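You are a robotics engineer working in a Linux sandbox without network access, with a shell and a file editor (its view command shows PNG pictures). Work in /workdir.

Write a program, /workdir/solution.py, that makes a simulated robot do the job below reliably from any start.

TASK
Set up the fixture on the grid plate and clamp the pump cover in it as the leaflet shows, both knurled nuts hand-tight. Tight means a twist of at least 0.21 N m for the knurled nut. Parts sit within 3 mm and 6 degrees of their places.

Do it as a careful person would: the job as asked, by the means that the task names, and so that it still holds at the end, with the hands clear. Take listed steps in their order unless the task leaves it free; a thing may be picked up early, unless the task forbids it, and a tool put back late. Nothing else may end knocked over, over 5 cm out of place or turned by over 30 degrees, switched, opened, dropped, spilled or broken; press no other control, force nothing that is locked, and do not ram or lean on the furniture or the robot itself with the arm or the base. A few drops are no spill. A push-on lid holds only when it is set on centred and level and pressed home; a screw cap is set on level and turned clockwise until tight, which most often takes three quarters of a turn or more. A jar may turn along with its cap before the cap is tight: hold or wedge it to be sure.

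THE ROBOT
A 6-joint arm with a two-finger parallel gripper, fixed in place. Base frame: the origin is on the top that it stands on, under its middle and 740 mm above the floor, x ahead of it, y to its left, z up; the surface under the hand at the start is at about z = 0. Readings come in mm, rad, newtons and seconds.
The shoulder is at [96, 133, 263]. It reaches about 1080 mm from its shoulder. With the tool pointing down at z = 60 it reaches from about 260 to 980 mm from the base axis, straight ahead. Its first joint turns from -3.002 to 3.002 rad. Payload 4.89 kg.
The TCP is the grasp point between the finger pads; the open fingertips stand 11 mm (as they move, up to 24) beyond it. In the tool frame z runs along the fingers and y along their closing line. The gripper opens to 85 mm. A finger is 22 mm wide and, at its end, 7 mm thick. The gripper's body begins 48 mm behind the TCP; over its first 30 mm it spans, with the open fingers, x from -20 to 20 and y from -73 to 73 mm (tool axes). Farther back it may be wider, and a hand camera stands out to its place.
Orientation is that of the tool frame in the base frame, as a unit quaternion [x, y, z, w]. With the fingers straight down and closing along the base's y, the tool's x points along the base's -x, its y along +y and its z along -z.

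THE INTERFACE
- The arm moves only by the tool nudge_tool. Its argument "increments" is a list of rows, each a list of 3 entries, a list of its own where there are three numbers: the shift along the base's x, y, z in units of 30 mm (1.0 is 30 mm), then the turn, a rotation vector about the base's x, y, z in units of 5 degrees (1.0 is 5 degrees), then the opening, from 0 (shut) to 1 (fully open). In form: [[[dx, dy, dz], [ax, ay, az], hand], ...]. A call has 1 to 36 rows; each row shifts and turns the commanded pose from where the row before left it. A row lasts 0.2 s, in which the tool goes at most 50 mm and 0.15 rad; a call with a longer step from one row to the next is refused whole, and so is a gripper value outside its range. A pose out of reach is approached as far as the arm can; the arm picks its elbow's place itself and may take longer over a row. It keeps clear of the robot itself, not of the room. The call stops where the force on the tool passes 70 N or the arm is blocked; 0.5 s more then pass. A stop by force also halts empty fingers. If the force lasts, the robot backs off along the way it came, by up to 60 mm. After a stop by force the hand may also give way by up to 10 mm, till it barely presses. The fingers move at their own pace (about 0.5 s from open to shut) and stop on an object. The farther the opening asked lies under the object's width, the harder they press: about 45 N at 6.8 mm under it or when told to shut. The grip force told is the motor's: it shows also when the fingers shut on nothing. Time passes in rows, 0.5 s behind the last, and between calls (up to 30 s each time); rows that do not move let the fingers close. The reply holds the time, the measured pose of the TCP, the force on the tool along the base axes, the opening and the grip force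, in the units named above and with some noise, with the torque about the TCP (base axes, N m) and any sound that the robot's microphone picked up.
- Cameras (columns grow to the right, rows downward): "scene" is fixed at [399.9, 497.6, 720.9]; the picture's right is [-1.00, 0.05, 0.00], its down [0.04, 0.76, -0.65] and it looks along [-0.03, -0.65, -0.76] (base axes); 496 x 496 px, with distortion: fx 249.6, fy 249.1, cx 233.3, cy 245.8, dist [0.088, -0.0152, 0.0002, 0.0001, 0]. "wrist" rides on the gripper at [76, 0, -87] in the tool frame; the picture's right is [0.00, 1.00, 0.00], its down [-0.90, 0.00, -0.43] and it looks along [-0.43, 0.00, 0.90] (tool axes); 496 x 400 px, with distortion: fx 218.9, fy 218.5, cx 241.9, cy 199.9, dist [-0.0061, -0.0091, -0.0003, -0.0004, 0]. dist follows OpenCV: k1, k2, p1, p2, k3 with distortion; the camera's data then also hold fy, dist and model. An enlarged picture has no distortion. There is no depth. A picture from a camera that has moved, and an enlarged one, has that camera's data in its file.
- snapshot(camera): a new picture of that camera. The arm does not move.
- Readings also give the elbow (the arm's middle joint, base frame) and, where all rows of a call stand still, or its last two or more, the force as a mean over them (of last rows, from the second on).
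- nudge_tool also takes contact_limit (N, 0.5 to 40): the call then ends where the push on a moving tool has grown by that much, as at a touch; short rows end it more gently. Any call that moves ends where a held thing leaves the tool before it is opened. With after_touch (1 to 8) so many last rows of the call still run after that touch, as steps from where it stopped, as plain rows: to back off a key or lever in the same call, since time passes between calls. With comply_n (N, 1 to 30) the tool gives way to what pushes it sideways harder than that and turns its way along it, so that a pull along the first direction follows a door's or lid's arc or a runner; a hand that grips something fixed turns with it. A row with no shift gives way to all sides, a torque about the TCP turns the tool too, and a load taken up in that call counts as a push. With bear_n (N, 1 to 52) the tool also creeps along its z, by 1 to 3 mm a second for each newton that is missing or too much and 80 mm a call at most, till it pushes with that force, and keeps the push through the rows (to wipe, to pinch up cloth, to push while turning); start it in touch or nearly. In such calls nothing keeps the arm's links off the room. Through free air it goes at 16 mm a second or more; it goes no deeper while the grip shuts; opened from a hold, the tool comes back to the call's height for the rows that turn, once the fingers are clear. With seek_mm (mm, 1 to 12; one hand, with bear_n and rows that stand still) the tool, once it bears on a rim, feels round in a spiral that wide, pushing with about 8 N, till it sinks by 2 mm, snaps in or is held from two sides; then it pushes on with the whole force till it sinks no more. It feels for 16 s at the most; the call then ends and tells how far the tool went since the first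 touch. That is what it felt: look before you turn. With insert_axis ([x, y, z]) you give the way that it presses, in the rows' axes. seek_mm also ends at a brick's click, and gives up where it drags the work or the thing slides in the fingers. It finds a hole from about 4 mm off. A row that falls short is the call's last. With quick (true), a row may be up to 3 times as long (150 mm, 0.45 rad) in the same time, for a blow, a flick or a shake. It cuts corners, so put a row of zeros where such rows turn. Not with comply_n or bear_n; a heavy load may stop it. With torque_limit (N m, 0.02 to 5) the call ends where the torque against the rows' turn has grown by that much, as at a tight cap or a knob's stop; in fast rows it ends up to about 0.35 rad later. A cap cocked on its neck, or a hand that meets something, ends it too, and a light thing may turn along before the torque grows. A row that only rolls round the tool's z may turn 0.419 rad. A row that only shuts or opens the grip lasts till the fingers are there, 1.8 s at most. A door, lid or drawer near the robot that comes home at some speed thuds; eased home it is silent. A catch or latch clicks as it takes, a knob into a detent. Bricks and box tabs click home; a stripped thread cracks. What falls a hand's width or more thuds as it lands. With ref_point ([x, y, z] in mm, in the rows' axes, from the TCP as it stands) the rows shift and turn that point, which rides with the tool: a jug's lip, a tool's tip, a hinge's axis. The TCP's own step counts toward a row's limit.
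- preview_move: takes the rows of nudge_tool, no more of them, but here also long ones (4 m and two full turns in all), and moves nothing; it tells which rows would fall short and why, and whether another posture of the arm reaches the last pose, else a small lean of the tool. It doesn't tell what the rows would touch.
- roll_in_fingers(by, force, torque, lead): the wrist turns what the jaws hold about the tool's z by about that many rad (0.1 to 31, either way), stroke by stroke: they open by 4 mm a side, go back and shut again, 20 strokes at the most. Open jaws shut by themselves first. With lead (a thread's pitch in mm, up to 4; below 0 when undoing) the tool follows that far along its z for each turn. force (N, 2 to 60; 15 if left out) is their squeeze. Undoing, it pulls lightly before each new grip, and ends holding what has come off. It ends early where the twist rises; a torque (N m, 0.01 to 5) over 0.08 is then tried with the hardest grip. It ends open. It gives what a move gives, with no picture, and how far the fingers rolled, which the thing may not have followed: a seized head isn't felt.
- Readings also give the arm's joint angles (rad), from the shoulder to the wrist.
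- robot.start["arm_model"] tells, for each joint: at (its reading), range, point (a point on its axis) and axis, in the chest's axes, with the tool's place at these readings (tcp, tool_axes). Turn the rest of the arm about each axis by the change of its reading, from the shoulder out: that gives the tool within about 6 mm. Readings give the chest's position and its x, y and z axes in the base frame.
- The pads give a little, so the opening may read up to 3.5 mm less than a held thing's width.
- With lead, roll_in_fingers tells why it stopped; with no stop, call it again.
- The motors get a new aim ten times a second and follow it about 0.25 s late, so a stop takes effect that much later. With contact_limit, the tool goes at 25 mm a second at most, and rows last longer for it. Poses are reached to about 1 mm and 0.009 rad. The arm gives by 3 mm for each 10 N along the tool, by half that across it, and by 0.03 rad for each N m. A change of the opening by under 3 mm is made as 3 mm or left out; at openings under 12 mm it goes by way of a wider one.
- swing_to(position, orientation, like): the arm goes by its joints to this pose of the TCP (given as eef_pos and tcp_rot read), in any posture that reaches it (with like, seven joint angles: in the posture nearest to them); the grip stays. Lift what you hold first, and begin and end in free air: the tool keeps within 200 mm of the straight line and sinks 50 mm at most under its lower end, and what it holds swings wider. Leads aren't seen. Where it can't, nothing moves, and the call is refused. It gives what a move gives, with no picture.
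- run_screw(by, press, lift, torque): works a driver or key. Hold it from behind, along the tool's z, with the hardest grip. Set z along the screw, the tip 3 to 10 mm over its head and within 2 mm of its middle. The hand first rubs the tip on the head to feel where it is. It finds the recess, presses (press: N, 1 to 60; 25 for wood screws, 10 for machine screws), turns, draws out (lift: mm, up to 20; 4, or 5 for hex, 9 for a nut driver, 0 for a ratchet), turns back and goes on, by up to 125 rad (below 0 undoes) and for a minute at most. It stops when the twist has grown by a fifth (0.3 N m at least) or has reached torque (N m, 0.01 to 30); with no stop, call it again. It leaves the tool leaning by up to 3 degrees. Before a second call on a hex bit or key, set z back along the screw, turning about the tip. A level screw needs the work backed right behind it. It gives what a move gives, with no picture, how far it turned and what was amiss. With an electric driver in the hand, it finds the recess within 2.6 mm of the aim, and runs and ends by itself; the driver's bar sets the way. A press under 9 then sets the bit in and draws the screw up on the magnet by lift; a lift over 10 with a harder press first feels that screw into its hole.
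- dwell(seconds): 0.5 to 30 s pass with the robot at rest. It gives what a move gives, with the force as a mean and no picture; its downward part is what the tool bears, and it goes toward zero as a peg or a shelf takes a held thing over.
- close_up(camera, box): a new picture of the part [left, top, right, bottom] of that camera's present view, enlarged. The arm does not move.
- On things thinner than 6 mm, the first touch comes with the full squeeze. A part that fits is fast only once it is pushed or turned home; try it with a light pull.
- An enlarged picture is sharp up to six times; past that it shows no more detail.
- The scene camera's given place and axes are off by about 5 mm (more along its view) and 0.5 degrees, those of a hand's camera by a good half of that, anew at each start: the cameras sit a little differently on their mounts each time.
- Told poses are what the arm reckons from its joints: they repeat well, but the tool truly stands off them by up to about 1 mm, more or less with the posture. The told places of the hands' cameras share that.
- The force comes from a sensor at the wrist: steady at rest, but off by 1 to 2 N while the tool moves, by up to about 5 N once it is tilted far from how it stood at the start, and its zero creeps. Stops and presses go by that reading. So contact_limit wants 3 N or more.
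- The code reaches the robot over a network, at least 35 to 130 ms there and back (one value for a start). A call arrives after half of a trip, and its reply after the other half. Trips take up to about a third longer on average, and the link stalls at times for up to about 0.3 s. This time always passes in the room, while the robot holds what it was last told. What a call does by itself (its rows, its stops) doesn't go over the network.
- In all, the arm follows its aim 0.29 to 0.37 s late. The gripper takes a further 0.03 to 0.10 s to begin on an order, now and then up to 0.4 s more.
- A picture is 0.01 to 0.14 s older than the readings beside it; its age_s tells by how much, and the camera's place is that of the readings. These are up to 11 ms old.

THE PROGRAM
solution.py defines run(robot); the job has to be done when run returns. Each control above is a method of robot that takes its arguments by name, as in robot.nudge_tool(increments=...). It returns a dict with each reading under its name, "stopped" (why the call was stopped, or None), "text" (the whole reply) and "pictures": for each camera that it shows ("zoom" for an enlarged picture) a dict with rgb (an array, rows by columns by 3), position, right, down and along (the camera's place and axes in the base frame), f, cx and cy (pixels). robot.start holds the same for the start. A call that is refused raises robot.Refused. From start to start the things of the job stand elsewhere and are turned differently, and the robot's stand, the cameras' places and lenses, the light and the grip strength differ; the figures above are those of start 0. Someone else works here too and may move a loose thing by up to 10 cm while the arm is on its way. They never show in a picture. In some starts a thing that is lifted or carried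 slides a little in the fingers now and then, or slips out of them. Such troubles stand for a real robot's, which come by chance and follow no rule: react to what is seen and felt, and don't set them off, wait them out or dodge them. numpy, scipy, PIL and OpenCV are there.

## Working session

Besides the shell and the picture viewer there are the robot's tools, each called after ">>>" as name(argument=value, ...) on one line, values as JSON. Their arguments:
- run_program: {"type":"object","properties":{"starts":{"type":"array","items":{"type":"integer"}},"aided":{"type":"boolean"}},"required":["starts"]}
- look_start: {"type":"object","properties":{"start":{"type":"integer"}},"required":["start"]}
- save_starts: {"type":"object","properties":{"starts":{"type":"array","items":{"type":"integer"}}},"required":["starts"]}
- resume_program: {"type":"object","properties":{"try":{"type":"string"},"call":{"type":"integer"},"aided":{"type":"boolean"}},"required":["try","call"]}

Start 0 reads:
time: 0.0
eef_pos: [592.1, -3.1, 375.3]
tcp_rot: [0.0, 1.0, 0.0, 0.0]
contact_force: [0.0, 0.0, 0.0]
ft_torque: [0.0, 0.0, 0.0]
opening: 85.2
finger_force: 0.0
joint angles: [-0.26, 0.068, 0.0, 1.681, 1.751, 1.571, -0.26]
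elbow: [90.1, -1.1, 687.0]
chest position: [-0.2, 0.1, 262.8]
chest axes: [[1.0, 0.0, 0.0], [0.0, 1.0, 0.0], [0.0, 0.0, 1.0]]
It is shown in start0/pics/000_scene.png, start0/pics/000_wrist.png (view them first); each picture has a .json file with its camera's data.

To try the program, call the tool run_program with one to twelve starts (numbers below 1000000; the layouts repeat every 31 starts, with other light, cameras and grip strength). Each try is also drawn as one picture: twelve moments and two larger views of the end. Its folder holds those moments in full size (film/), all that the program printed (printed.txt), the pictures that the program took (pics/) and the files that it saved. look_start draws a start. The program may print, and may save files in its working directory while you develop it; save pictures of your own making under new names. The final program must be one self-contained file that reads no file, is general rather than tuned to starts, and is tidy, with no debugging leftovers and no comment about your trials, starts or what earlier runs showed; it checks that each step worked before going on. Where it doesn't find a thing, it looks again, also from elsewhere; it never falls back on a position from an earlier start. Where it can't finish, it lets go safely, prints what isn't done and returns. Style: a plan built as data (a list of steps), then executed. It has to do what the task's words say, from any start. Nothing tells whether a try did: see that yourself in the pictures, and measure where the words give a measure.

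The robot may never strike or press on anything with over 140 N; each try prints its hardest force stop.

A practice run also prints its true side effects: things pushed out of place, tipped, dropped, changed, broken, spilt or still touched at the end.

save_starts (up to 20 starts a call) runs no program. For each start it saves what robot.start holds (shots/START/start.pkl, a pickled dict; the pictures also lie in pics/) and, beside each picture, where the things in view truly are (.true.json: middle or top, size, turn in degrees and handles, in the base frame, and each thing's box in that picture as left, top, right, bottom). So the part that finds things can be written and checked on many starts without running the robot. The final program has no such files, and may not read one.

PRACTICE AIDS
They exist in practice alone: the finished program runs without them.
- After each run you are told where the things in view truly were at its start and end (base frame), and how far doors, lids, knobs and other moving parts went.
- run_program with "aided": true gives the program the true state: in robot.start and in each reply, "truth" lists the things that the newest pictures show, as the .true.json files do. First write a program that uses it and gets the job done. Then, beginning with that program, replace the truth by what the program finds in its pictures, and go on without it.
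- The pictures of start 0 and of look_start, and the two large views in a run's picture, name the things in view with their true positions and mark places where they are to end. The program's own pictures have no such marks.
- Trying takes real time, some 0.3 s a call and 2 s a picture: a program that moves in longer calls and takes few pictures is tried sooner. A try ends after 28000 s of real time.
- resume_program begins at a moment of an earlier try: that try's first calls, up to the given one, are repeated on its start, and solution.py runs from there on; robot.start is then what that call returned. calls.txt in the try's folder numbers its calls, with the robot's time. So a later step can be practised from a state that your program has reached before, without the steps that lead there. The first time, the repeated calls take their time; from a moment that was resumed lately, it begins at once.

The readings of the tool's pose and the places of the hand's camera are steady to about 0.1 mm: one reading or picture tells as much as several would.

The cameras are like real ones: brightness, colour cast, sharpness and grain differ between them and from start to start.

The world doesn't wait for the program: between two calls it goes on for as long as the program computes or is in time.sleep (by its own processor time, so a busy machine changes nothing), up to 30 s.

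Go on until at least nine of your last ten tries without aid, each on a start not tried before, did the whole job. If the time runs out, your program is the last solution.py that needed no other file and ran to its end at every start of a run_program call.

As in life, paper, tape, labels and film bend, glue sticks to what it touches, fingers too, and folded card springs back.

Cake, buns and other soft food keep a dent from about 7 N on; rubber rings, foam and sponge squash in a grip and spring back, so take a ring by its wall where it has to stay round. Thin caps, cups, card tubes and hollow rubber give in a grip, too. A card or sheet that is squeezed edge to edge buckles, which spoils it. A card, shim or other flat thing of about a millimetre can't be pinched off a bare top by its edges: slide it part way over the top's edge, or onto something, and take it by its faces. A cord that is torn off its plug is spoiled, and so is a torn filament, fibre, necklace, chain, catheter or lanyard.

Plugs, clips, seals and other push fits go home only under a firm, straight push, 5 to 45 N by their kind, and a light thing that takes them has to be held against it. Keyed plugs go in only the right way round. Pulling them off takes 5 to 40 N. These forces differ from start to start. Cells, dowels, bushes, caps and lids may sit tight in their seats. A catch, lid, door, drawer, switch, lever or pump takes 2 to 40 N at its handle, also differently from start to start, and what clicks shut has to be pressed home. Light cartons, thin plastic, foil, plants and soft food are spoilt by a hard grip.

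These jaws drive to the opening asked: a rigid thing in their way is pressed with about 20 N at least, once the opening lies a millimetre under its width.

```bash
cd /workdir; ls -laR . | head -50; cat start0/pics/*.json; nproc; free -g
```

```text
.:
total 16
drwxr-xr-x  4 agent agent 4096 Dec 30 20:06 .
drwxr-xr-x 22 root  root  4096 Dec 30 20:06 ..
drwxr-xr-x  2 agent agent 4096 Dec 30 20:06 pics
drwxr-xr-x  3 agent agent 4096 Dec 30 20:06 start0

./pics:
total 8
drwxr-xr-x 2 agent agent 4096 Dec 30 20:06 .
drwxr-xr-x 4 agent agent 4096 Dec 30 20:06 ..

./start0:
total 12
drwxr-xr-x 3 agent agent 4096 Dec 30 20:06 .
drwxr-xr-x 4 agent agent 4096 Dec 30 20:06 ..
drwxr-xr-x 2 agent agent 4096 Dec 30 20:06 pics

./start0/pics:
total 652
drwxr-xr-x 2 agent agent   4096 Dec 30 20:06 .
drwxr-xr-x 3 agent agent   4096 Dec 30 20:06 ..
-rw-r--r-- 1 agent agent    272 Jan  1  1970 000_scene.json
-rw-r--r-- 1 agent agent 382539 Jan  1  1970 000_scene.png
-rw-r--r-- 1 agent agent    273 Jan  1  1970 000_wrist.json
-rw-r--r-- 1 agent agent 265506 Jan  1  1970 000_wrist.png
{"position": [399.9, 497.6, 720.9], "right": [-0.9989, 0.0472, 0.0], "down": [0.0357, 0.7563, -0.6533], "along": [-0.0308, -0.6526, -0.7571], "f": 249.6, "cx": 233.3, "cy": 245.8, "fy": 249.1, "dist": [0.088, -0.0152, 0.0002, 0.0001, 0], "model": "radial", "age_s": 0.085}{"position": [515.0, -3.5, 461.6], "right": [-0.0025, 1.0, -0.0003], "down": [0.9027, 0.0023, 0.4305], "along": [0.4305, 0.0008, -0.9027], "f": 218.9, "cx": 241.9, "cy": 199.9, "fy": 218.5, "dist": [-0.0061, -0.0091, -0.0003, -0.0004, 0], "model": "radial", "age_s": 0.026}2
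               total        used        free      shared  buff/cache   available
Mem:               3           0           3           0           0           3
Swap:              0           0           0
```

View /workdir/start0/pics/000_scene.png

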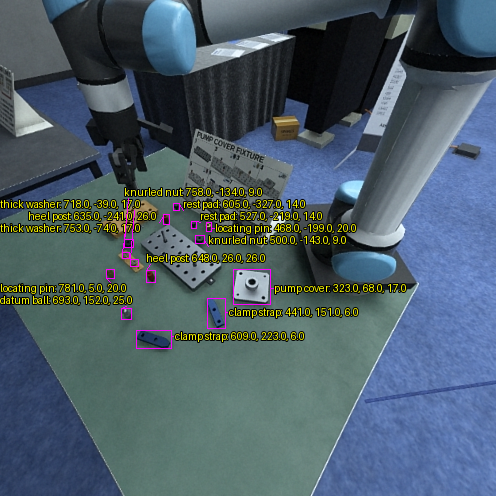

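View /workdir/start0/pics/000_wrist.png

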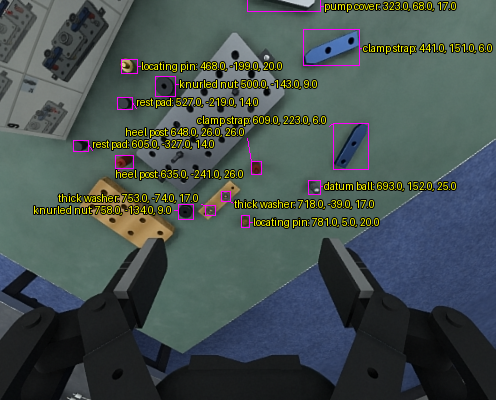

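>>> save_starts(starts=[0,1,2,3,4,5,6,7])

```text
shots/0: start.pkl, pics/000_scene.true.json, pics/000_wrist.true.json
shots/1: start.pkl, pics/000_scene.true.json, pics/000_wrist.true.json
shots/2: start.pkl, pics/000_scene.true.json, pics/000_wrist.true.json
shots/3: start.pkl, pics/000_scene.true.json, pics/000_wrist.true.json
shots/4: start.pkl, pics/000_scene.true.json, pics/000_wrist.true.json
shots/5: start.pkl, pics/000_scene.true.json, pics/000_wrist.true.json
shots/6: start.pkl, pics/000_scene.true.json, pics/000_wrist.true.json
shots/7: start.pkl, pics/000_scene.true.json, pics/000_wrist.true.json
```

>>> look_start(start=1)

```text
time: 0.0
eef_pos: [106.4, -477.1, 346.8]
tcp_rot: [0.0, 1.0, 0.0, 0.0]
contact_force: [0.0, 0.0, 0.0]
ft_torque: [0.0, 0.0, 0.0]
opening: 85.1
finger_force: 0.0
joint angles: [-1.758, -0.045, 0.0, 1.871, 1.826, 1.571, -1.758]
elbow: [70.1, 18.1, 688.1]
chest position: [0.2, 0.1, 263.2]
chest axes: [[1.0, 0.0004, 0.0], [-0.0004, 1.0, 0.0], [0.0, 0.0, 1.0]]
pictures: runs/002_start1/pics/000_scene.png, runs/002_start1/pics/000_wrist.png
```

```bash
cd /workdir; cat shots/0/pics/000_scene.true.json; echo; cat shots/0/pics/000_wrist.true.json; echo; python3 -c "
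import pickle
d=pickle.load(open('shots/0/start.pkl','rb'))
for k,v in d.items():
    if k!='pictures': print(k,':',v)
print({k:(v if k!='rgb' else v.shape) for k,v in d['pictures']['wrist'].items()})
"; python3 -c "import cv2,scipy,numpy,sys;print(cv2.__version__,scipy.__version__,numpy.__version__,sys.version)"; pip list 2>/dev/null
```

```text
{"time_s": 0.0, "things": [{"name": "rest pad", "centre": [605.0, -327.0, 14.0], "size": [20.0, 20.0, 28.0], "yaw": 53.0, "tilt": 0, "foot_top_z": [0.0, 28.0], "box": [173, 203, 179, 210]}, {"name": "rest pad", "centre": [527.0, -219.0, 14.0], "size": [20.0, 20.0, 28.0], "yaw": 16.0, "tilt": 0, "foot_top_z": [0.0, 28.0], "box": [191, 221, 196, 228]}, {"name": "locating pin", "centre": [468.0, -199.0, 20.0], "size": [20.0, 20.0, 40.0], "yaw": 53.0, "tilt": 0, "foot_top_z": [0.0, 40.0], "box": [206, 222, 211, 231]}, {"name": "locating pin", "centre": [781.0, 5.0, 20.0], "size": [20.0, 20.0, 40.0], "yaw": 83.0, "tilt": 0, "foot_top_z": [0.0, 40.0], "box": [106, 269, 114, 278]}, {"name": "heel post", "centre": [635.0, -241.0, 26.0], "size": [20.0, 20.0, 51.0], "yaw": -96.0, "tilt": 0, "foot_top_z": [0.0, 51.0], "box": [163, 214, 169, 224]}, {"name": "heel post", "centre": [648.0, 26.0, 26.0], "size": [20.0, 20.0, 51.0], "yaw": 81.0, "tilt": 0, "foot_top_z": [0.0, 51.0], "box": [146, 270, 155, 282]}, {"name": "datum ball", "centre": [693.0, 152.0, 25.0], "size": [18.0, 18.0, 50.0], "yaw": 22.0, "tilt": 0, "foot_top_z": [0.0, 50.0], "box": [121, 308, 131, 319]}, {"name": "pump cover", "centre": [323.0, 68.0, 17.0], "size": [110.0, 110.0, 34.0], "yaw": -100.0, "tilt": 0, "foot_top_z": [0.0, 34.0], "box": [233, 269, 270, 304]}, {"name": "clamp strap", "centre": [609.0, 223.0, 6.0], "size": [92.0, 24.0, 12.0], "yaw": -21.0, "tilt": 0, "foot_top_z":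 [0.0, 12.0], "box": [136, 330, 171, 348]}, {"name": "thick washer", "centre": [753.0, -74.0, 17.0], "size": [22.0, 21.0, 6.0], "yaw": 135.0, "tilt": 0, "foot_top_z": [14.0, 20.0], "box": [122, 252, 129, 258]}, {"name": "clamp strap", "centre": [441.0, 151.0, 6.0], "size": [92.0, 24.0, 12.0], "yaw": 111.0, "tilt": 0, "foot_top_z": [0.0, 12.0], "box": [207, 298, 225, 328]}, {"name": "thick washer", "centre": [718.0, -39.0, 17.0], "size": [22.0, 21.0, 6.0], "yaw": 135.0, "tilt": 0, "foot_top_z": [14.0, 20.0], "box": [130, 259, 138, 266]}, {"name": "knurled nut", "centre": [758.0, -134.0, 9.0], "size": [32.0, 30.0, 18.0], "yaw": 139.0, "tilt": 0, "foot_top_z": [0.0, 18.0], "box": [124, 239, 133, 247]}, {"name": "knurled nut", "centre": [500.0, -143.0, 9.0], "size": [32.0, 30.0, 18.0], "yaw": 46.0, "tilt": 0, "foot_top_z": [0.0, 18.0], "box": [195, 235, 204, 243]}]}
{"time_s": 0.0, "things": [{"name": "rest pad", "centre": [605.0, -327.0, 14.0], "size": [20.0, 20.0, 28.0], "yaw": 53.0, "tilt": 0, "foot_top_z": [0.0, 28.0], "box": [73, 140, 88, 151]}, {"name": "rest pad", "centre": [527.0, -219.0, 14.0], "size": [20.0, 20.0, 28.0], "yaw": 16.0, "tilt": 0, "foot_top_z": [0.0, 28.0], "box": [117, 97, 132, 109]}, {"name": "locating pin", "centre": [468.0, -199.0, 20.0], "size": [20.0, 20.0, 40.0], "yaw": 53.0, "tilt": 0, "foot_top_z": [0.0, 40.0], "box": [121, 59, 137, 73]}, {"name": "locating pin", "centre": [781.0, 5.0, 20.0], "size": [20.0, 20.0, 40.0], "yaw": 83.0, "tilt": 0, "foot_top_z": [0.0, 40.0], "box": [241, 215, 249, 227]}, {"name": "heel post", "centre": [635.0, -241.0, 26.0], "size": [20.0, 20.0, 51.0], "yaw": -96.0, "tilt": 0, "foot_top_z": [0.0, 51.0], "box": [115, 155, 133, 168]}, {"name": "heel post", "centre": [648.0, 26.0, 26.0], "size": [20.0, 20.0, 51.0], "yaw":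 81.0, "tilt": 0, "foot_top_z": [0.0, 51.0], "box": [251, 161, 261, 174]}, {"name": "datum ball", "centre": [693.0, 152.0, 25.0], "size": [18.0, 18.0, 50.0], "yaw": 22.0, "tilt": 0, "foot_top_z": [0.0, 50.0], "box": [308, 180, 320, 194]}, {"name": "pump cover", "centre": [323.0, 68.0, 17.0], "size": [110.0, 110.0, 34.0], "yaw": -100.0, "tilt": 0, "foot_top_z": [0.0, 34.0], "box": [247, -17, 320, 11]}, {"name": "clamp strap", "centre": [609.0, 223.0, 6.0], "size": [92.0, 24.0, 12.0], "yaw": -21.0, "tilt": 0, "foot_top_z": [0.0, 12.0], "box": [333, 123, 368, 169]}, {"name": "thick washer", "centre": [753.0, -74.0, 17.0], "size": [22.0, 21.0, 6.0], "yaw": 135.0, "tilt": 0, "foot_top_z": [14.0, 20.0], "box": [205, 205, 215, 215]}, {"name": "clamp strap", "centre": [441.0, 151.0, 6.0], "size": [92.0, 24.0, 12.0], "yaw": 111.0, "tilt": 0, "foot_top_z": [0.0, 12.0], "box": [303, 29, 359, 65]}, {"name": "thick washer", "centre": [718.0, -39.0, 17.0], "size": [22.0, 21.0, 6.0], "yaw": 135.0, "tilt": 0, "foot_top_z": [14.0, 20.0], "box": [221, 191, 230, 201]}, {"name": "knurled nut", "centre": [758.0, -134.0, 9.0], "size": [32.0, 30.0, 18.0], "yaw": 139.0, "tilt": 0, "foot_top_z": [0.0, 18.0], "box": [178, 204, 193, 219]}, {"name": "knurled nut", "centre": [500.0, -143.0, 9.0], "size": [32.0, 30.0, 18.0], "yaw": 46.0, "tilt": 0, "foot_top_z": [0.0, 18.0], "box": [155, 76, 175, 96]}]}
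stopped : None
text : time: 0.0
eef_pos: [592.1, -3.1, 375.3]
tcp_rot: [0.0, 1.0, 0.0, 0.0]
contact_force: [0.0, 0.0, 0.0]
ft_torque: [0.0, 0.0, 0.0]
opening: 85.2
finger_force: 0.0
joint angles: [-0.26, 0.068, 0.0, 1.681, 1.751, 1.571, -0.26]
elbow: [90.1, -1.1, 687.0]
chest position: [-0.2, 0.1, 262.8]
chest axes: [[1.0, 0.0, 0.0], [0.0, 1.0, 0.0], [0.0, 0.0, 1.0]]
time : 0.0
eef_pos : [592.1, -3.1, 375.3]
tcp_rot : [0.0, 1.0, 0.0, 0.0]
contact_force : [0.0, 0.0, 0.0]
ft_torque : [0.0, 0.0, 0.0]
opening : 85.2
finger_force : 0.0
joint angles : [-0.26, 0.068, 0.0, 1.681, 1.751, 1.571, -0.26]
elbow : [90.1, -1.1, 687.0]
chest position : [-0.2, 0.1, 262.8]
chest axes : [[1.0, 0.0, 0.0], [0.0, 1.0, 0.0], [0.0, 0.0, 1.0]]
arm_model : {'at': [-0.26058, 0.06859, 0.0, 1.6811, 1.74987, 1.57062, -0.26058], 'range': [[-2.96706, 2.96706], [-1.65806, 1.95477], [0.0, 0.0], [0.03491, 2.86234], [-1.15192, 4.76475], [-2.96706, 2.96706], [-3.05433, 3.05433]], 'point': [[60.0, 0.0, 0.0], [95.5, 133.3, 0.0], [95.5, 133.3, 0.0], [89.9, -0.7, 424.0], [462.7, -100.1, 354.3], [495.4, 22.6, 354.3], [592.1, -3.1, 254.3]], 'axis': [[0.0, 0.0, 1.0], [0.2576, 0.9663, 0.0], [0.0, 0.0, 0.0], [0.2576, 0.9663, 0.0], [-0.2576, -0.9663, 0.0], [-0.9663, 0.2576, -0.0003], [0.0003, 0.0001, -1.0]], 'slides': [False, False, False, False, False, False, False], 'tcp': [592.1, -3.1, 112.3], 'tool_axes': [[-1.0, 0.0, -0.0003], [0.0, 1.0, 0.0001], [0.0003, 0.0001, -1.0]]}
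{'position': array([515. ,  -3.5, 461.6]), 'right': array([-2.5e-03,  1.0e+00, -3.0e-04]), 'down': array([0.9027, 0.0023, 0.4305]), 'along': array([ 4.305e-01,  8.000e-04, -9.027e-01]), 'f': 218.9, 'cx': 241.9, 'cy': 199.9, 'fy': 218.5, 'dist': array([-0.0061, -0.0091, -0.0003, -0.0004,  0.    ]), 'model': 'radial', 'age_s': 0.026, 'rgb': (400, 496, 3)}
4.12.0 1.16.1 2.3.5 3.13.15 (main, Aug  5 2026, 12:25:43) [GCC 15.3.0]
```

View /workdir/runs/002_start1/pics/000_scene.png

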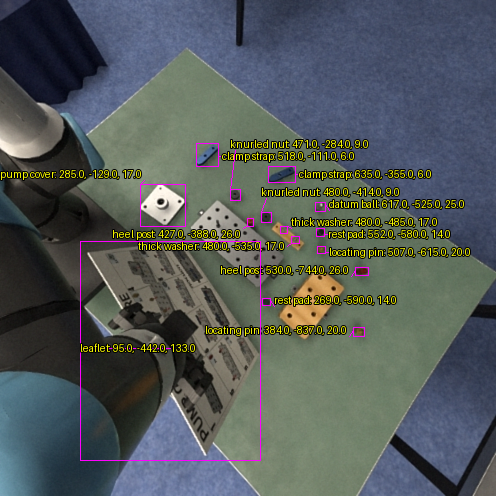

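View /workdir/runs/002_start1/pics/000_wrist.png

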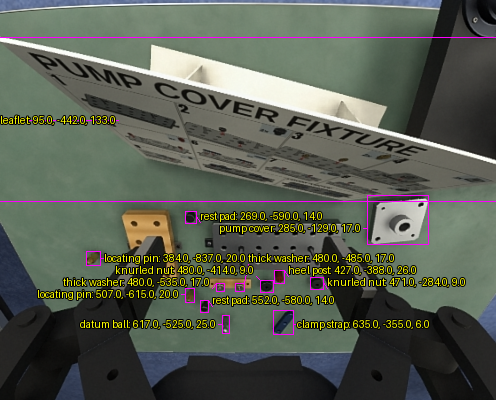

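```bash
cd /workdir; mkdir -p dev; cat > dev/mont.py <<'E'
import pickle,sys,numpy as np,cv2
ss=[int(a) for a in sys.argv[2:]]
rows=[]
for s in ss:
    d=pickle.load(open(f'shots/{s}/start.pkl','rb'))
    a=d['pictures']['scene']['rgb']; b=d['pictures']['wrist']['rgb']
    print(s,a.shape,b.shape,d['eef_pos'],d['pictures']['scene']['position'],d['pictures']['scene']['f'],d['pictures']['wrist']['f'], d['joint angles'])
    im=np.zeros((500,1000,3),np.uint8)
    a=a[:500,:500];b=b[:500,:500]
    im[:a.shape[0],:a.shape[1]]=a; im[:b.shape[0],500:500+b.shape[1]]=b
    cv2.putText(im,str(s),(510,480),0,1,(255,255,0),2)
    rows.append(im)
while len(rows)%2: rows.append(np.zeros_like(rows[0]))
im=np.vstack([np.hstack(rows[i:i+2]) for i in range(0,len(rows),2)])
cv2.imwrite(sys.argv[1],im[:,:,::-1])
E
python3 dev/mont.py dev/m.png 2 3 4 5 6 7; grep -h -o '{"name": "leaflet[^}]*}' shots/*/pics/*.true.json;  cat shots/*/pics/*.true.json | grep -o '"name": "[a-z ]*"' | sort | uniq -c
```

```text
2 (496, 496, 3) (400, 496, 3) [428.7, -368.5, 370.4] [221.9 647.3 562.3] 190.5 218.9 [-1.045, 0.044, 0.0, 1.719, 1.765, 1.571, -1.045]
3 (496, 496, 3) (400, 496, 3) [511.5, 235.5, 289.1] [ 401.3 -497.6  561.3] 220.1 218.9 [0.215, 0.073, 0.0, 1.906, 1.979, 1.571, 0.215]
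4 (496, 496, 3) (400, 496, 3) [379.8, -287.4, 356.5] [401.1 647.2 721.6] 241.4 218.9 [-1.049, -0.176, 0.0, 1.958, 1.782, 1.571, -1.047]
5 (496, 496, 3) (400, 496, 3) [589.9, 115.6, 283.0] [ 52.3 648.6 721.2] 178.9 218.9 [-0.035, 0.157, 0.0, 1.827, 1.984, 1.573, -0.033]
6 (496, 496, 3) (400, 496, 3) [492.9, 177.2, 368.7] [400.8 647.3 561.3] 212.9 218.9 [0.098, -0.086, 0.0, 1.852, 1.766, 1.571, 0.099]
7 (496, 496, 3) (400, 496, 3) [454.1, -398.3, 322.3] [221.9 497.5 561.8] 242.2 218.9 [-1.033, 0.166, 0.0, 1.709, 1.874, 1.571, -1.035]
{"name": "leaflet", "centre": [95.0, -442.0, 133.0], "size": [420.0, 193.0, 265.0], "yaw": 77.0, "tilt": 0, "foot_top_z": [0.0, 265.0], "box": [80, 241, 260, 460]}
{"name": "leaflet", "centre": [95.0, -442.0, 133.0], "size": [420.0, 193.0, 265.0], "yaw": 77.0, "tilt": 0, "foot_top_z": [0.0, 265.0], "box": [-7, 37, 509, 201]}
{"name": "leaflet", "centre": [389.0, -412.0, 133.0], "size": [420.0, 193.0, 265.0], "yaw": 136.0, "tilt": 0, "foot_top_z": [0.0, 265.0], "box": [289, 225, 370, 308]}
{"name": "leaflet", "centre": [389.0, -412.0, 133.0], "size": [420.0, 193.0, 265.0], "yaw": 136.0, "tilt": 0, "foot_top_z": [0.0, 265.0], "box": [36, -15, 346, 248]}
{"name": "leaflet", "centre": [334.0, -245.0, 133.0], "size": [420.0, 193.0, 265.0], "yaw": 134.0, "tilt": 0, "foot_top_z": [0.0, 265.0], "box": [278, 208, 404, 331]}
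{"name": "leaflet", "centre": [334.0, -245.0, 133.0], "size": [420.0, 193.0, 265.0], "yaw": 134.0, "tilt": 0, "foot_top_z": [0.0, 265.0], "box": [97, -14, 439, 247]}
{"name": "leaflet", "centre": [393.0, -316.0, 133.0], "size": [420.0, 193.0, 265.0], "yaw": 146.0, "tilt": 0, "foot_top_z": [0.0, 265.0], "box": [279, 189, 398, 324]}
{"name": "leaflet", "centre": [393.0, -316.0, 133.0], "size": [420.0, 193.0, 265.0], "yaw": 146.0, "tilt": 0, "foot_top_z": [0.0, 265.0], "box": [161, -16, 455, 286]}
     32 "name": "clamp strap"
     14 "name": "datum ball"
     32 "name": "heel post"
     32 "name": "knurled nut"
      8 "name": "leaflet"
     32 "name": "locating pin"
     16 "name": "pump cover"
     32 "name": "rest pad"
     22 "name": "thick washer"
```

View /workdir/dev/m.png

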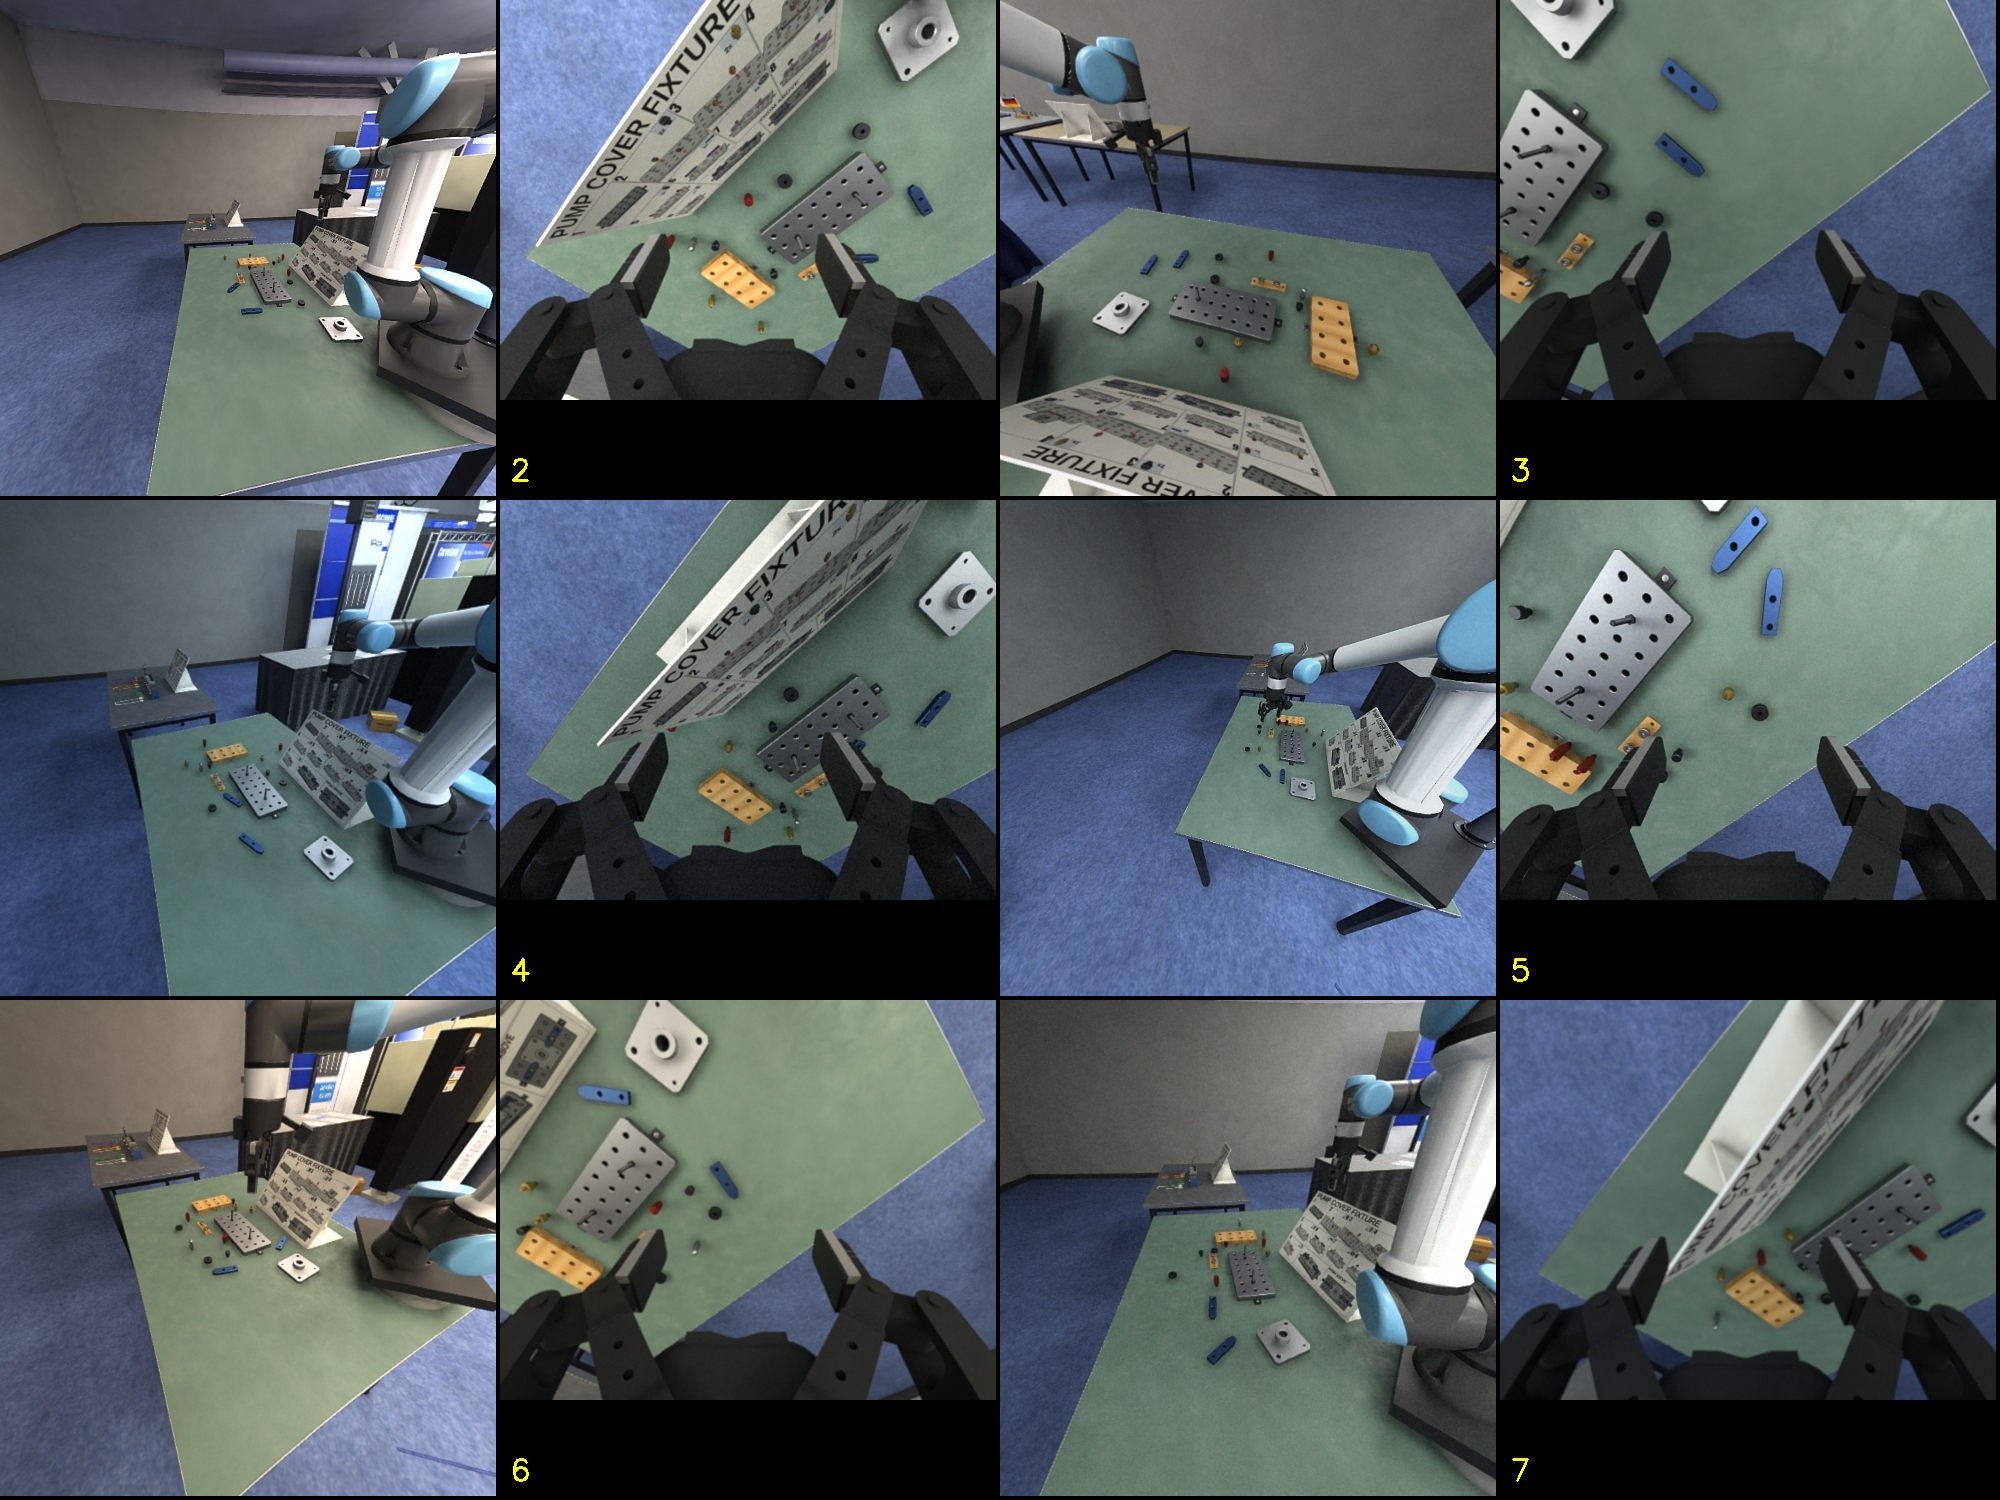

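```bash
cd /workdir; cat > dev/base.py <<'E'
import numpy as np, cv2, pickle
from scipy.spatial.transform import Rotation as Rot

def down(yaw_deg):
    """tool pointing down; yaw 0 = start orientation"""
    return Rot.from_euler('z', yaw_deg, degrees=True) * Rot.from_quat([0, 1, 0, 0])

class Arm:
    def __init__(s, robot):
        s.r = robot; s.last = robot.start
        s.p = np.array(robot.start['eef_pos'], float); s.R = Rot.from_quat(robot.start['tcp_rot']); s.h = min(1, robot.start['opening']/85)
    def go(s, p=None, R=None, h=None, step=40, ang=0.14, **kw):
        p = s.p if p is None else np.array(p, float); R = s.R if R is None else R
        h = s.h if h is None else h
        d = p - s.p; w = (R * s.R.inv()).as_rotvec()
        n = int(max(1, np.ceil(np.linalg.norm(d)/step), np.ceil(np.linalg.norm(w)/ang)))
        rows = [[list(d/n/30), list(np.degrees(w)/n/5), h]]*n
        while rows:
            s.last = s.r.nudge_tool(increments=rows[:36], **kw); rows = rows[36:]
        s.p, s.R, s.h = p, R, h
        return s.last
E
cat dev/base.py > solution.py; cat >> solution.py <<'E'
def save(name, rep, cam):
    pickle.dump(rep['pictures'][cam], open(name+'.pkl','wb'))
def run(robot):
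    a = Arm(robot)
    r = robot.close_up(camera='scene', box=[185,120,300,215]); print(r['text']); print({k:(v if k!='rgb' else v.shape) for k,v in r['pictures']['zoom'].items()})
    # look at leaflet
    L = np.array([400,-290,133.]); n = np.array([np.cos(np.radians(50)), np.sin(np.radians(50)),0])
    R = down(-130+180) 
    # tool x toward the leaflet
    R = Rot.from_rotvec(np.radians(55)*np.cross([0,0,-1],-n))*R
    print(R.as_matrix())
    cam = L + n*260 + [0,0,200]
    p = cam - R.apply([76,0,-87])
    r = a.go(p,R); print(r['text']); print(list(r['pictures']))
    r = robot.close_up(camera='wrist', box=[60,20,440,300]); print({k:(v if k!='rgb' else v.shape) for k,v in r['pictures']['zoom'].items()})
E
```

```text
(no output)
```

>>> run_program(starts=[0])

```text
start 0: the program ran to its end; ended at 3 s after 3 calls; force stops 0; side effects: none; picture: runs/003_start0/film.png
truly, at the start (base frame, mm): rest pad middle [605.0, -327.0, 14.0], turned 53.0 degrees; rest pad middle [527.0, -219.0, 14.0], turned 16.0 degrees; locating pin middle [468.0, -199.0, 20.0], turned 53.0 degrees; locating pin middle [781.0, 5.0, 20.0], turned 83.0 degrees; heel post middle [635.0, -241.0, 26.0], turned -96.0 degrees; heel post middle [648.0, 26.0, 26.0], turned 81.0 degrees; datum ball middle [693.0, 152.0, 25.0], turned 22.0 degrees; pump cover middle [323.0, 68.0, 17.0], turned -100.0 degrees; clamp strap middle [609.0, 223.0, 6.0], turned -21.0 degrees; thick washer middle [753.0, -74.0, 17.0], turned 135.0 degrees; clamp strap middle [441.0, 151.0, 6.0], turned 111.0 degrees; thick washer middle [718.0, -39.0, 17.0], turned 135.0 degrees; knurled nut middle [758.0, -134.0, 9.0], turned 139.0 degrees; knurled nut middle [500.0, -143.0, 9.0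], turned 46.0 degrees
truly, at the end (base frame, mm): rest pad middle [605.0, -327.0, 14.0], turned 53.0 degrees; rest pad middle [527.0, -219.0, 14.0], turned 16.0 degrees; locating pin middle [468.0, -199.0, 20.0], turned 53.0 degrees; locating pin middle [781.0, 5.0, 20.0], turned 83.0 degrees; heel post middle [635.0, -241.0, 26.0], turned -96.0 degrees; heel post middle [648.0, 26.0, 26.0], turned 81.0 degrees; datum ball middle [693.0, 152.0, 25.0], turned 22.0 degrees; pump cover middle [323.0, 68.0, 17.0], turned -100.0 degrees; clamp strap middle [609.0, 223.0, 6.0], turned -21.0 degrees; thick washer middle [753.0, -74.0, 17.0], turned 135.0 degrees; clamp strap middle [441.0, 151.0, 6.0], turned 111.0 degrees; thick washer middle [718.0, -39.0, 17.0], turned 135.0 degrees; knurled nut middle [758.0, -134.0, 9.0], turned 139.0 degrees; knurled nut middle [500.0, -143.0, 9.0], turned 46.0 degrees; leaflet middle [374.0, -304.0, 133.0], turned 140.0 degrees
4.34 times; it has an f, cx and cy of its own
{'position': array([399.9, 497.6, 720.9]), 'right': array([-0.9989,  0.0472,  0.    ]), 'down': array([ 0.0357,  0.7563, -0.6533]), 'along': array([-0.0308, -0.6526, -0.7571]), 'f': 1083.3, 'cx': 208.6, 'cy': 582.5, 'age_s': 0.068, 'rgb': (496, 496, 3)}
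[[-0.36868783 -0.76604444 -0.52654078]
 [-0.43938504  0.64278761 -0.62750687]
 [ 0.81915204  0.         -0.57357644]]
time: 2.8
eef_pos: [548.7, -111.8, 221.7]
tcp_rot: [-0.375, 0.804, -0.195, -0.418]
contact_force: [0.2, 0.0, 0.7]
ft_torque: [0.09, -0.04, -0.05]
opening: 85.2
finger_force: 0.1
joint angles: [-0.154, 0.483, 0.0, 1.682, 1.531, 2.346, -0.761]
elbow: [256.0, -23.0, 639.2]
joints allow a turn about the tool's z of: [3.665, -2.269]
chest position: [-0.2, 0.1, 262.8]
chest axes: [[1.0, 0.0, 0.0], [0.0, 1.0, 0.0], [0.0, 0.0, 1.0]]
[]
{'position': array([565.4, -91.5, 333.3]), 'right': array([-0.7678,  0.6407, -0.    ]), 'down': array([ 0.558 ,  0.6687, -0.4914]), 'along': array([-0.3148, -0.3773, -0.8709]), 'f': 277.1, 'cx': 236.3, 'cy': 250.3, 'age_s': 0.027, 'rgb': (394, 496, 3)}
```

```bash
cd /workdir; ls -R runs/003_start0; cat runs/003_start0/calls.txt; python3 -c "
import cv2,glob,numpy as np
fs=sorted(glob.glob('runs/003_start0/pics/*zoom*.png'));print(fs)
ims=[cv2.imread(f) for f in fs]
im=np.zeros((496,992,3),np.uint8)
for i,a in enumerate(ims): im[:a.shape[0],i*496:i*496+a.shape[1]]=a
cv2.imwrite('dev/m.png',cv2.resize(im,None,fx=1.6,fy=1.6,interpolation=cv2.INTER_CUBIC))"
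```

```text
runs/003_start0:
calls.txt
film
film.png
pics
printed.txt
solution.py

runs/003_start0/film:
00_0s.png
01_0s.png
02_0s.png
03_0s.png
04_0s.png
05_0s.png
06_3s.png
07_3s.png
08_3s.png
09_3s.png
10_3s.png
11_3s.png

runs/003_start0/pics:
000_scene.json
000_scene.png
000_wrist.json
000_wrist.png
001_zoom.json
001_zoom.png
003_zoom.json
003_zoom.png
1 0.1 s close_up
2 2.8 s nudge_tool
3 2.8 s close_up
['runs/003_start0/pics/001_zoom.png', 'runs/003_start0/pics/003_zoom.png']
```

View /workdir/dev/m.png

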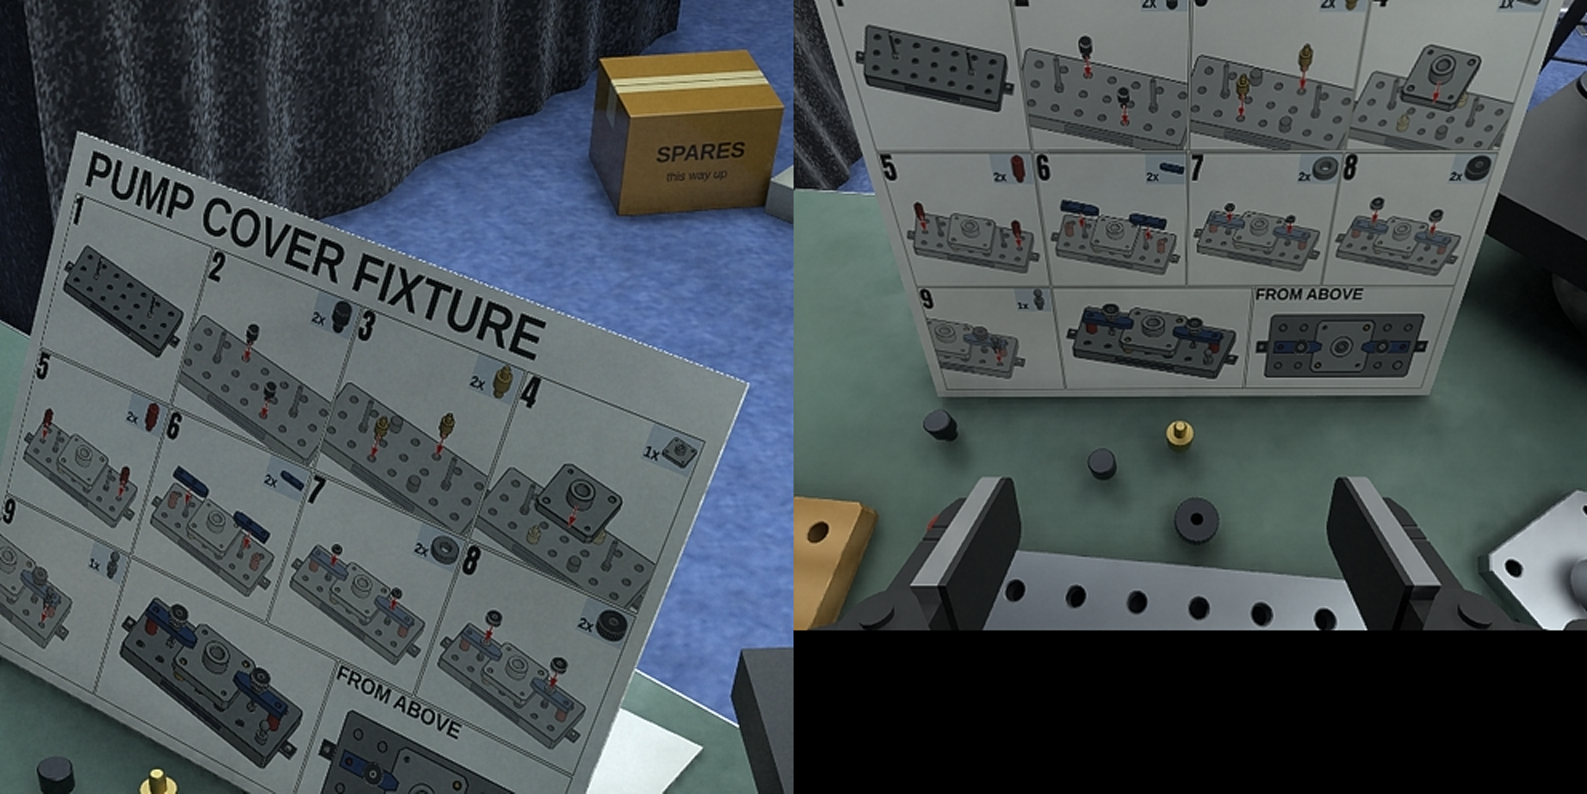

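```bash
cd /workdir; for s in 0 1 2 3 4 5 6 7; do echo -n "$s: "; python3 - <<E
import json,collections
c={}
for cam in ('scene','wrist'):
    for t in json.load(open('shots/$s/pics/000_%s.true.json'%cam))['things']:
        c[(t['name'],tuple(t['centre']))]=t
print(dict(collections.Counter(k[0] for k in c)))
print('   ',sorted(set((k[0],tuple(t['size']),tuple(t['foot_top_z']),t['tilt']) for k,t in c.items())))
E
done
cat dev/base.py > solution.py; cat >> solution.py <<'E'
def save(name, rep, cam):
    pickle.dump(rep['pictures'][cam], open(name+'.pkl','wb'))
def run(robot):
    a = Arm(robot)
    L = np.array([374,-304,133.]); n = np.array([np.cos(np.radians(50)), np.sin(np.radians(50)),0])
    R = down(-130+180) 
    R = Rot.from_rotvec(np.radians(65)*np.cross([0,0,-1],-n))*R
    cam = L + n*290 + [0,0,200]
    p = cam - R.apply([76,0,-87])
    r = a.go(p,R); print(r['text'])
    r = robot.snapshot(camera='wrist')
    for y in (40,100,160):
        for x in (100,170,240,310):
            robot.close_up(camera='wrist', box=[x,y,x+84,y+68])
E
```

```text
0: {'rest pad': 2, 'locating pin': 2, 'heel post': 2, 'datum ball': 1, 'pump cover': 1, 'clamp strap': 2, 'thick washer': 2, 'knurled nut': 2}
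    [('clamp strap', (92.0, 24.0, 12.0), (0.0, 12.0), 0), ('datum ball', (18.0, 18.0, 50.0), (0.0, 50.0), 0), ('heel post', (20.0, 20.0, 51.0), (0.0, 51.0), 0), ('knurled nut', (32.0, 30.0, 18.0), (0.0, 18.0), 0), ('locating pin', (20.0, 20.0, 40.0), (0.0, 40.0), 0), ('pump cover', (110.0, 110.0, 34.0), (0.0, 34.0), 0), ('rest pad', (20.0, 20.0, 28.0), (0.0, 28.0), 0), ('thick washer', (22.0, 21.0, 6.0), (14.0, 20.0), 0)]
1: {'rest pad': 2, 'locating pin': 2, 'heel post': 2, 'datum ball': 1, 'pump cover': 1, 'clamp strap': 2, 'thick washer': 2, 'knurled nut': 2, 'leaflet': 1}
    [('clamp strap', (92.0, 24.0, 12.0), (0.0, 12.0), 0), ('datum ball', (18.0, 18.0, 50.0), (0.0, 50.0), 0), ('heel post', (20.0, 20.0, 51.0), (0.0, 51.0), 0), ('knurled nut', (32.0, 30.0, 18.0), (0.0, 18.0), 0), ('leaflet', (420.0, 193.0, 265.0), (0.0, 265.0), 0), ('locating pin', (20.0, 20.0, 40.0), (0.0, 40.0), 0), ('pump cover', (110.0, 110.0, 34.0), (0.0, 34.0), 0), ('rest pad', (20.0, 20.0, 28.0), (0.0, 28.0), 0), ('thick washer', (22.0, 21.0, 6.0), (14.0, 20.0), 0)]
2: {'rest pad': 2, 'locating pin': 2, 'heel post': 2, 'datum ball': 1, 'pump cover': 1, 'clamp strap': 2, 'thick washer': 1, 'knurled nut': 2, 'leaflet': 1}
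    [('clamp strap', (92.0, 24.0, 12.0), (0.0, 12.0), 0), ('datum ball', (18.0, 18.0, 50.0), (0.0, 50.0), 0), ('heel post', (20.0, 20.0, 51.0), (0.0, 51.0), 0), ('knurled nut', (32.0, 30.0, 18.0), (0.0, 18.0), 0), ('leaflet', (420.0, 193.0, 265.0), (0.0, 265.0), 0), ('locating pin', (20.0, 20.0, 40.0), (0.0, 40.0), 0), ('pump cover', (110.0, 110.0, 34.0), (0.0, 34.0), 0), ('rest pad', (20.0, 20.0, 28.0), (0.0, 28.0), 0), ('thick washer', (22.0, 21.0, 6.0), (14.0, 20.0), 0)]
3: {'rest pad': 2, 'locating pin': 2, 'heel post': 2, 'datum ball': 1, 'pump cover': 1, 'clamp strap': 2, 'thick washer': 2, 'knurled nut': 2}
    [('clamp strap', (92.0, 24.0, 12.0), (0.0, 12.0), 0), ('datum ball', (18.0, 18.0, 50.0), (0.0, 50.0), 0), ('heel post', (20.0, 20.0, 51.0), (0.0, 51.0), 0), ('knurled nut', (32.0, 30.0, 18.0), (0.0, 18.0), 0), ('locating pin', (20.0, 20.0, 40.0), (0.0, 40.0), 0), ('pump cover', (110.0, 110.0, 34.0), (0.0, 34.0), 0), ('rest pad', (20.0, 20.0, 28.0), (0.0, 28.0), 0), ('thick washer', (22.0, 21.0, 6.0), (14.0, 20.0), 0)]
4: {'rest pad': 2, 'locating pin': 2, 'heel post': 2, 'datum ball': 1, 'pump cover': 1, 'clamp strap': 2, 'thick washer': 2, 'knurled nut': 2, 'leaflet': 1}
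    [('clamp strap', (92.0, 24.0, 12.0), (0.0, 12.0), 0), ('datum ball', (18.0, 18.0, 50.0), (0.0, 50.0), 0), ('heel post', (20.0, 20.0, 51.0), (0.0, 51.0), 0), ('knurled nut', (32.0, 30.0, 18.0), (0.0, 18.0), 0), ('leaflet', (420.0, 193.0, 265.0), (0.0, 265.0), 0), ('locating pin', (20.0, 20.0, 40.0), (0.0, 40.0), 0), ('pump cover', (110.0, 110.0, 34.0), (0.0, 34.0), 0), ('rest pad', (20.0, 20.0, 28.0), (0.0, 28.0), 0), ('thick washer', (22.0, 21.0, 6.0), (14.0, 20.0), 0)]
5: {'rest pad': 2, 'locating pin': 2, 'heel post': 2, 'pump cover': 1, 'clamp strap': 2, 'thick washer': 2, 'knurled nut': 2}
    [('clamp strap', (92.0, 24.0, 12.0), (0.0, 12.0), 0), ('heel post', (20.0, 20.0, 51.0), (0.0, 51.0), 0), ('knurled nut', (32.0, 30.0, 18.0), (0.0, 18.0), 0), ('locating pin', (20.0, 20.0, 40.0), (0.0, 40.0), 0), ('pump cover', (110.0, 110.0, 34.0), (0.0, 34.0), 0), ('rest pad', (20.0, 20.0, 28.0), (0.0, 28.0), 0), ('thick washer', (22.0, 21.0, 6.0), (14.0, 20.0), 0)]
6: {'rest pad': 2, 'locating pin': 2, 'heel post': 2, 'datum ball': 1, 'pump cover': 1, 'clamp strap': 2, 'knurled nut': 2}
    [('clamp strap', (92.0, 24.0, 12.0), (0.0, 12.0), 0), ('datum ball', (18.0, 18.0, 50.0), (0.0, 50.0), 0), ('heel post', (20.0, 20.0, 51.0), (0.0, 51.0), 0), ('knurled nut', (32.0, 30.0, 18.0), (0.0, 18.0), 0), ('locating pin', (20.0, 20.0, 40.0), (0.0, 40.0), 0), ('pump cover', (110.0, 110.0, 34.0), (0.0, 34.0), 0), ('rest pad', (20.0, 20.0, 28.0), (0.0, 28.0), 0)]
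7: {'rest pad': 2, 'locating pin': 2, 'heel post': 2, 'datum ball': 1, 'pump cover': 1, 'clamp strap': 2, 'knurled nut': 2, 'leaflet': 1}
    [('clamp strap', (92.0, 24.0, 12.0), (0.0, 12.0), 0), ('datum ball', (18.0, 18.0, 50.0), (0.0, 50.0), 0), ('heel post', (20.0, 20.0, 51.0), (0.0, 51.0), 0), ('knurled nut', (32.0, 30.0, 18.0), (0.0, 18.0), 0), ('leaflet', (420.0, 193.0, 265.0), (0.0, 265.0), 0), ('locating pin', (20.0, 20.0, 40.0), (0.0, 40.0), 0), ('pump cover', (110.0, 110.0, 34.0), (0.0, 34.0), 0), ('rest pad', (20.0, 20.0, 28.0), (0.0, 28.0), 0)]
```

>>> run_program(starts=[0])

```text
start 0: the program ran to its end; ended at 4 s after 14 calls; force stops 0; side effects: none; picture: runs/004_start0/film.png
truly, at the start (base frame, mm): rest pad middle [605.0, -327.0, 14.0], turned 53.0 degrees; rest pad middle [527.0, -219.0, 14.0], turned 16.0 degrees; locating pin middle [468.0, -199.0, 20.0], turned 53.0 degrees; locating pin middle [781.0, 5.0, 20.0], turned 83.0 degrees; heel post middle [635.0, -241.0, 26.0], turned -96.0 degrees; heel post middle [648.0, 26.0, 26.0], turned 81.0 degrees; datum ball middle [693.0, 152.0, 25.0], turned 22.0 degrees; pump cover middle [323.0, 68.0, 17.0], turned -100.0 degrees; clamp strap middle [609.0, 223.0, 6.0], turned -21.0 degrees; thick washer middle [753.0, -74.0, 17.0], turned 135.0 degrees; clamp strap middle [441.0, 151.0, 6.0], turned 111.0 degrees; thick washer middle [718.0, -39.0, 17.0], turned 135.0 degrees; knurled nut middle [758.0, -134.0, 9.0], turned 139.0 degrees; knurled nut middle [500.0, -143.0, 9.0], turned 46.0 degrees
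truly, at the end (base frame, mm): rest pad middle [605.0, -327.0, 14.0], turned 53.0 degrees; rest pad middle [527.0, -219.0, 14.0], turned 16.0 degrees; locating pin middle [468.0, -199.0, 20.0], turned 53.0 degrees; locating pin middle [781.0, 5.0, 20.0], turned 83.0 degrees; heel post middle [635.0, -241.0, 26.0], turned -96.0 degrees; heel post middle [648.0, 26.0, 26.0], turned 81.0 degrees; datum ball middle [693.0, 152.0, 25.0], turned 22.0 degrees; pump cover middle [323.0, 68.0, 17.0], turned -100.0 degrees; clamp strap middle [609.0, 223.0, 6.0], turned -21.0 degrees; thick washer middle [753.0, -74.0, 17.0], turned 135.0 degrees; clamp strap middle [441.0, 151.0, 6.0], turned 111.0 degrees; thick washer middle [718.0, -39.0, 17.0], turned 135.0 degrees; knurled nut middle [758.0, -134.0, 9.0], turned 139.0 degrees; knurled nut middle [500.0, -143.0, 9.0], turned 46.0 degrees; leaflet middle [374.0, -304.0, 133.0], turned 140.0 degrees
time: 2.9
eef_pos: [530.4, -117.2, 228.0]
tcp_rot: [-0.358, 0.765, -0.226, -0.486]
contact_force: [0.5, -0.1, -0.3]
ft_torque: [0.04, 0.02, -0.09]
opening: 85.2
finger_force: 0.1
joint angles: [-0.138, 0.52, 0.0, 1.665, 1.34, 2.445, -0.6]
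elbow: [270.0, -22.0, 632.2]
joints allow a turn about the tool's z of: [3.665, -2.443]
chest position: [-0.2, 0.1, 262.8]
chest axes: [[1.0, 0.0, 0.0], [0.0, 1.0, 0.0], [0.0, 0.0, 1.0]]
```

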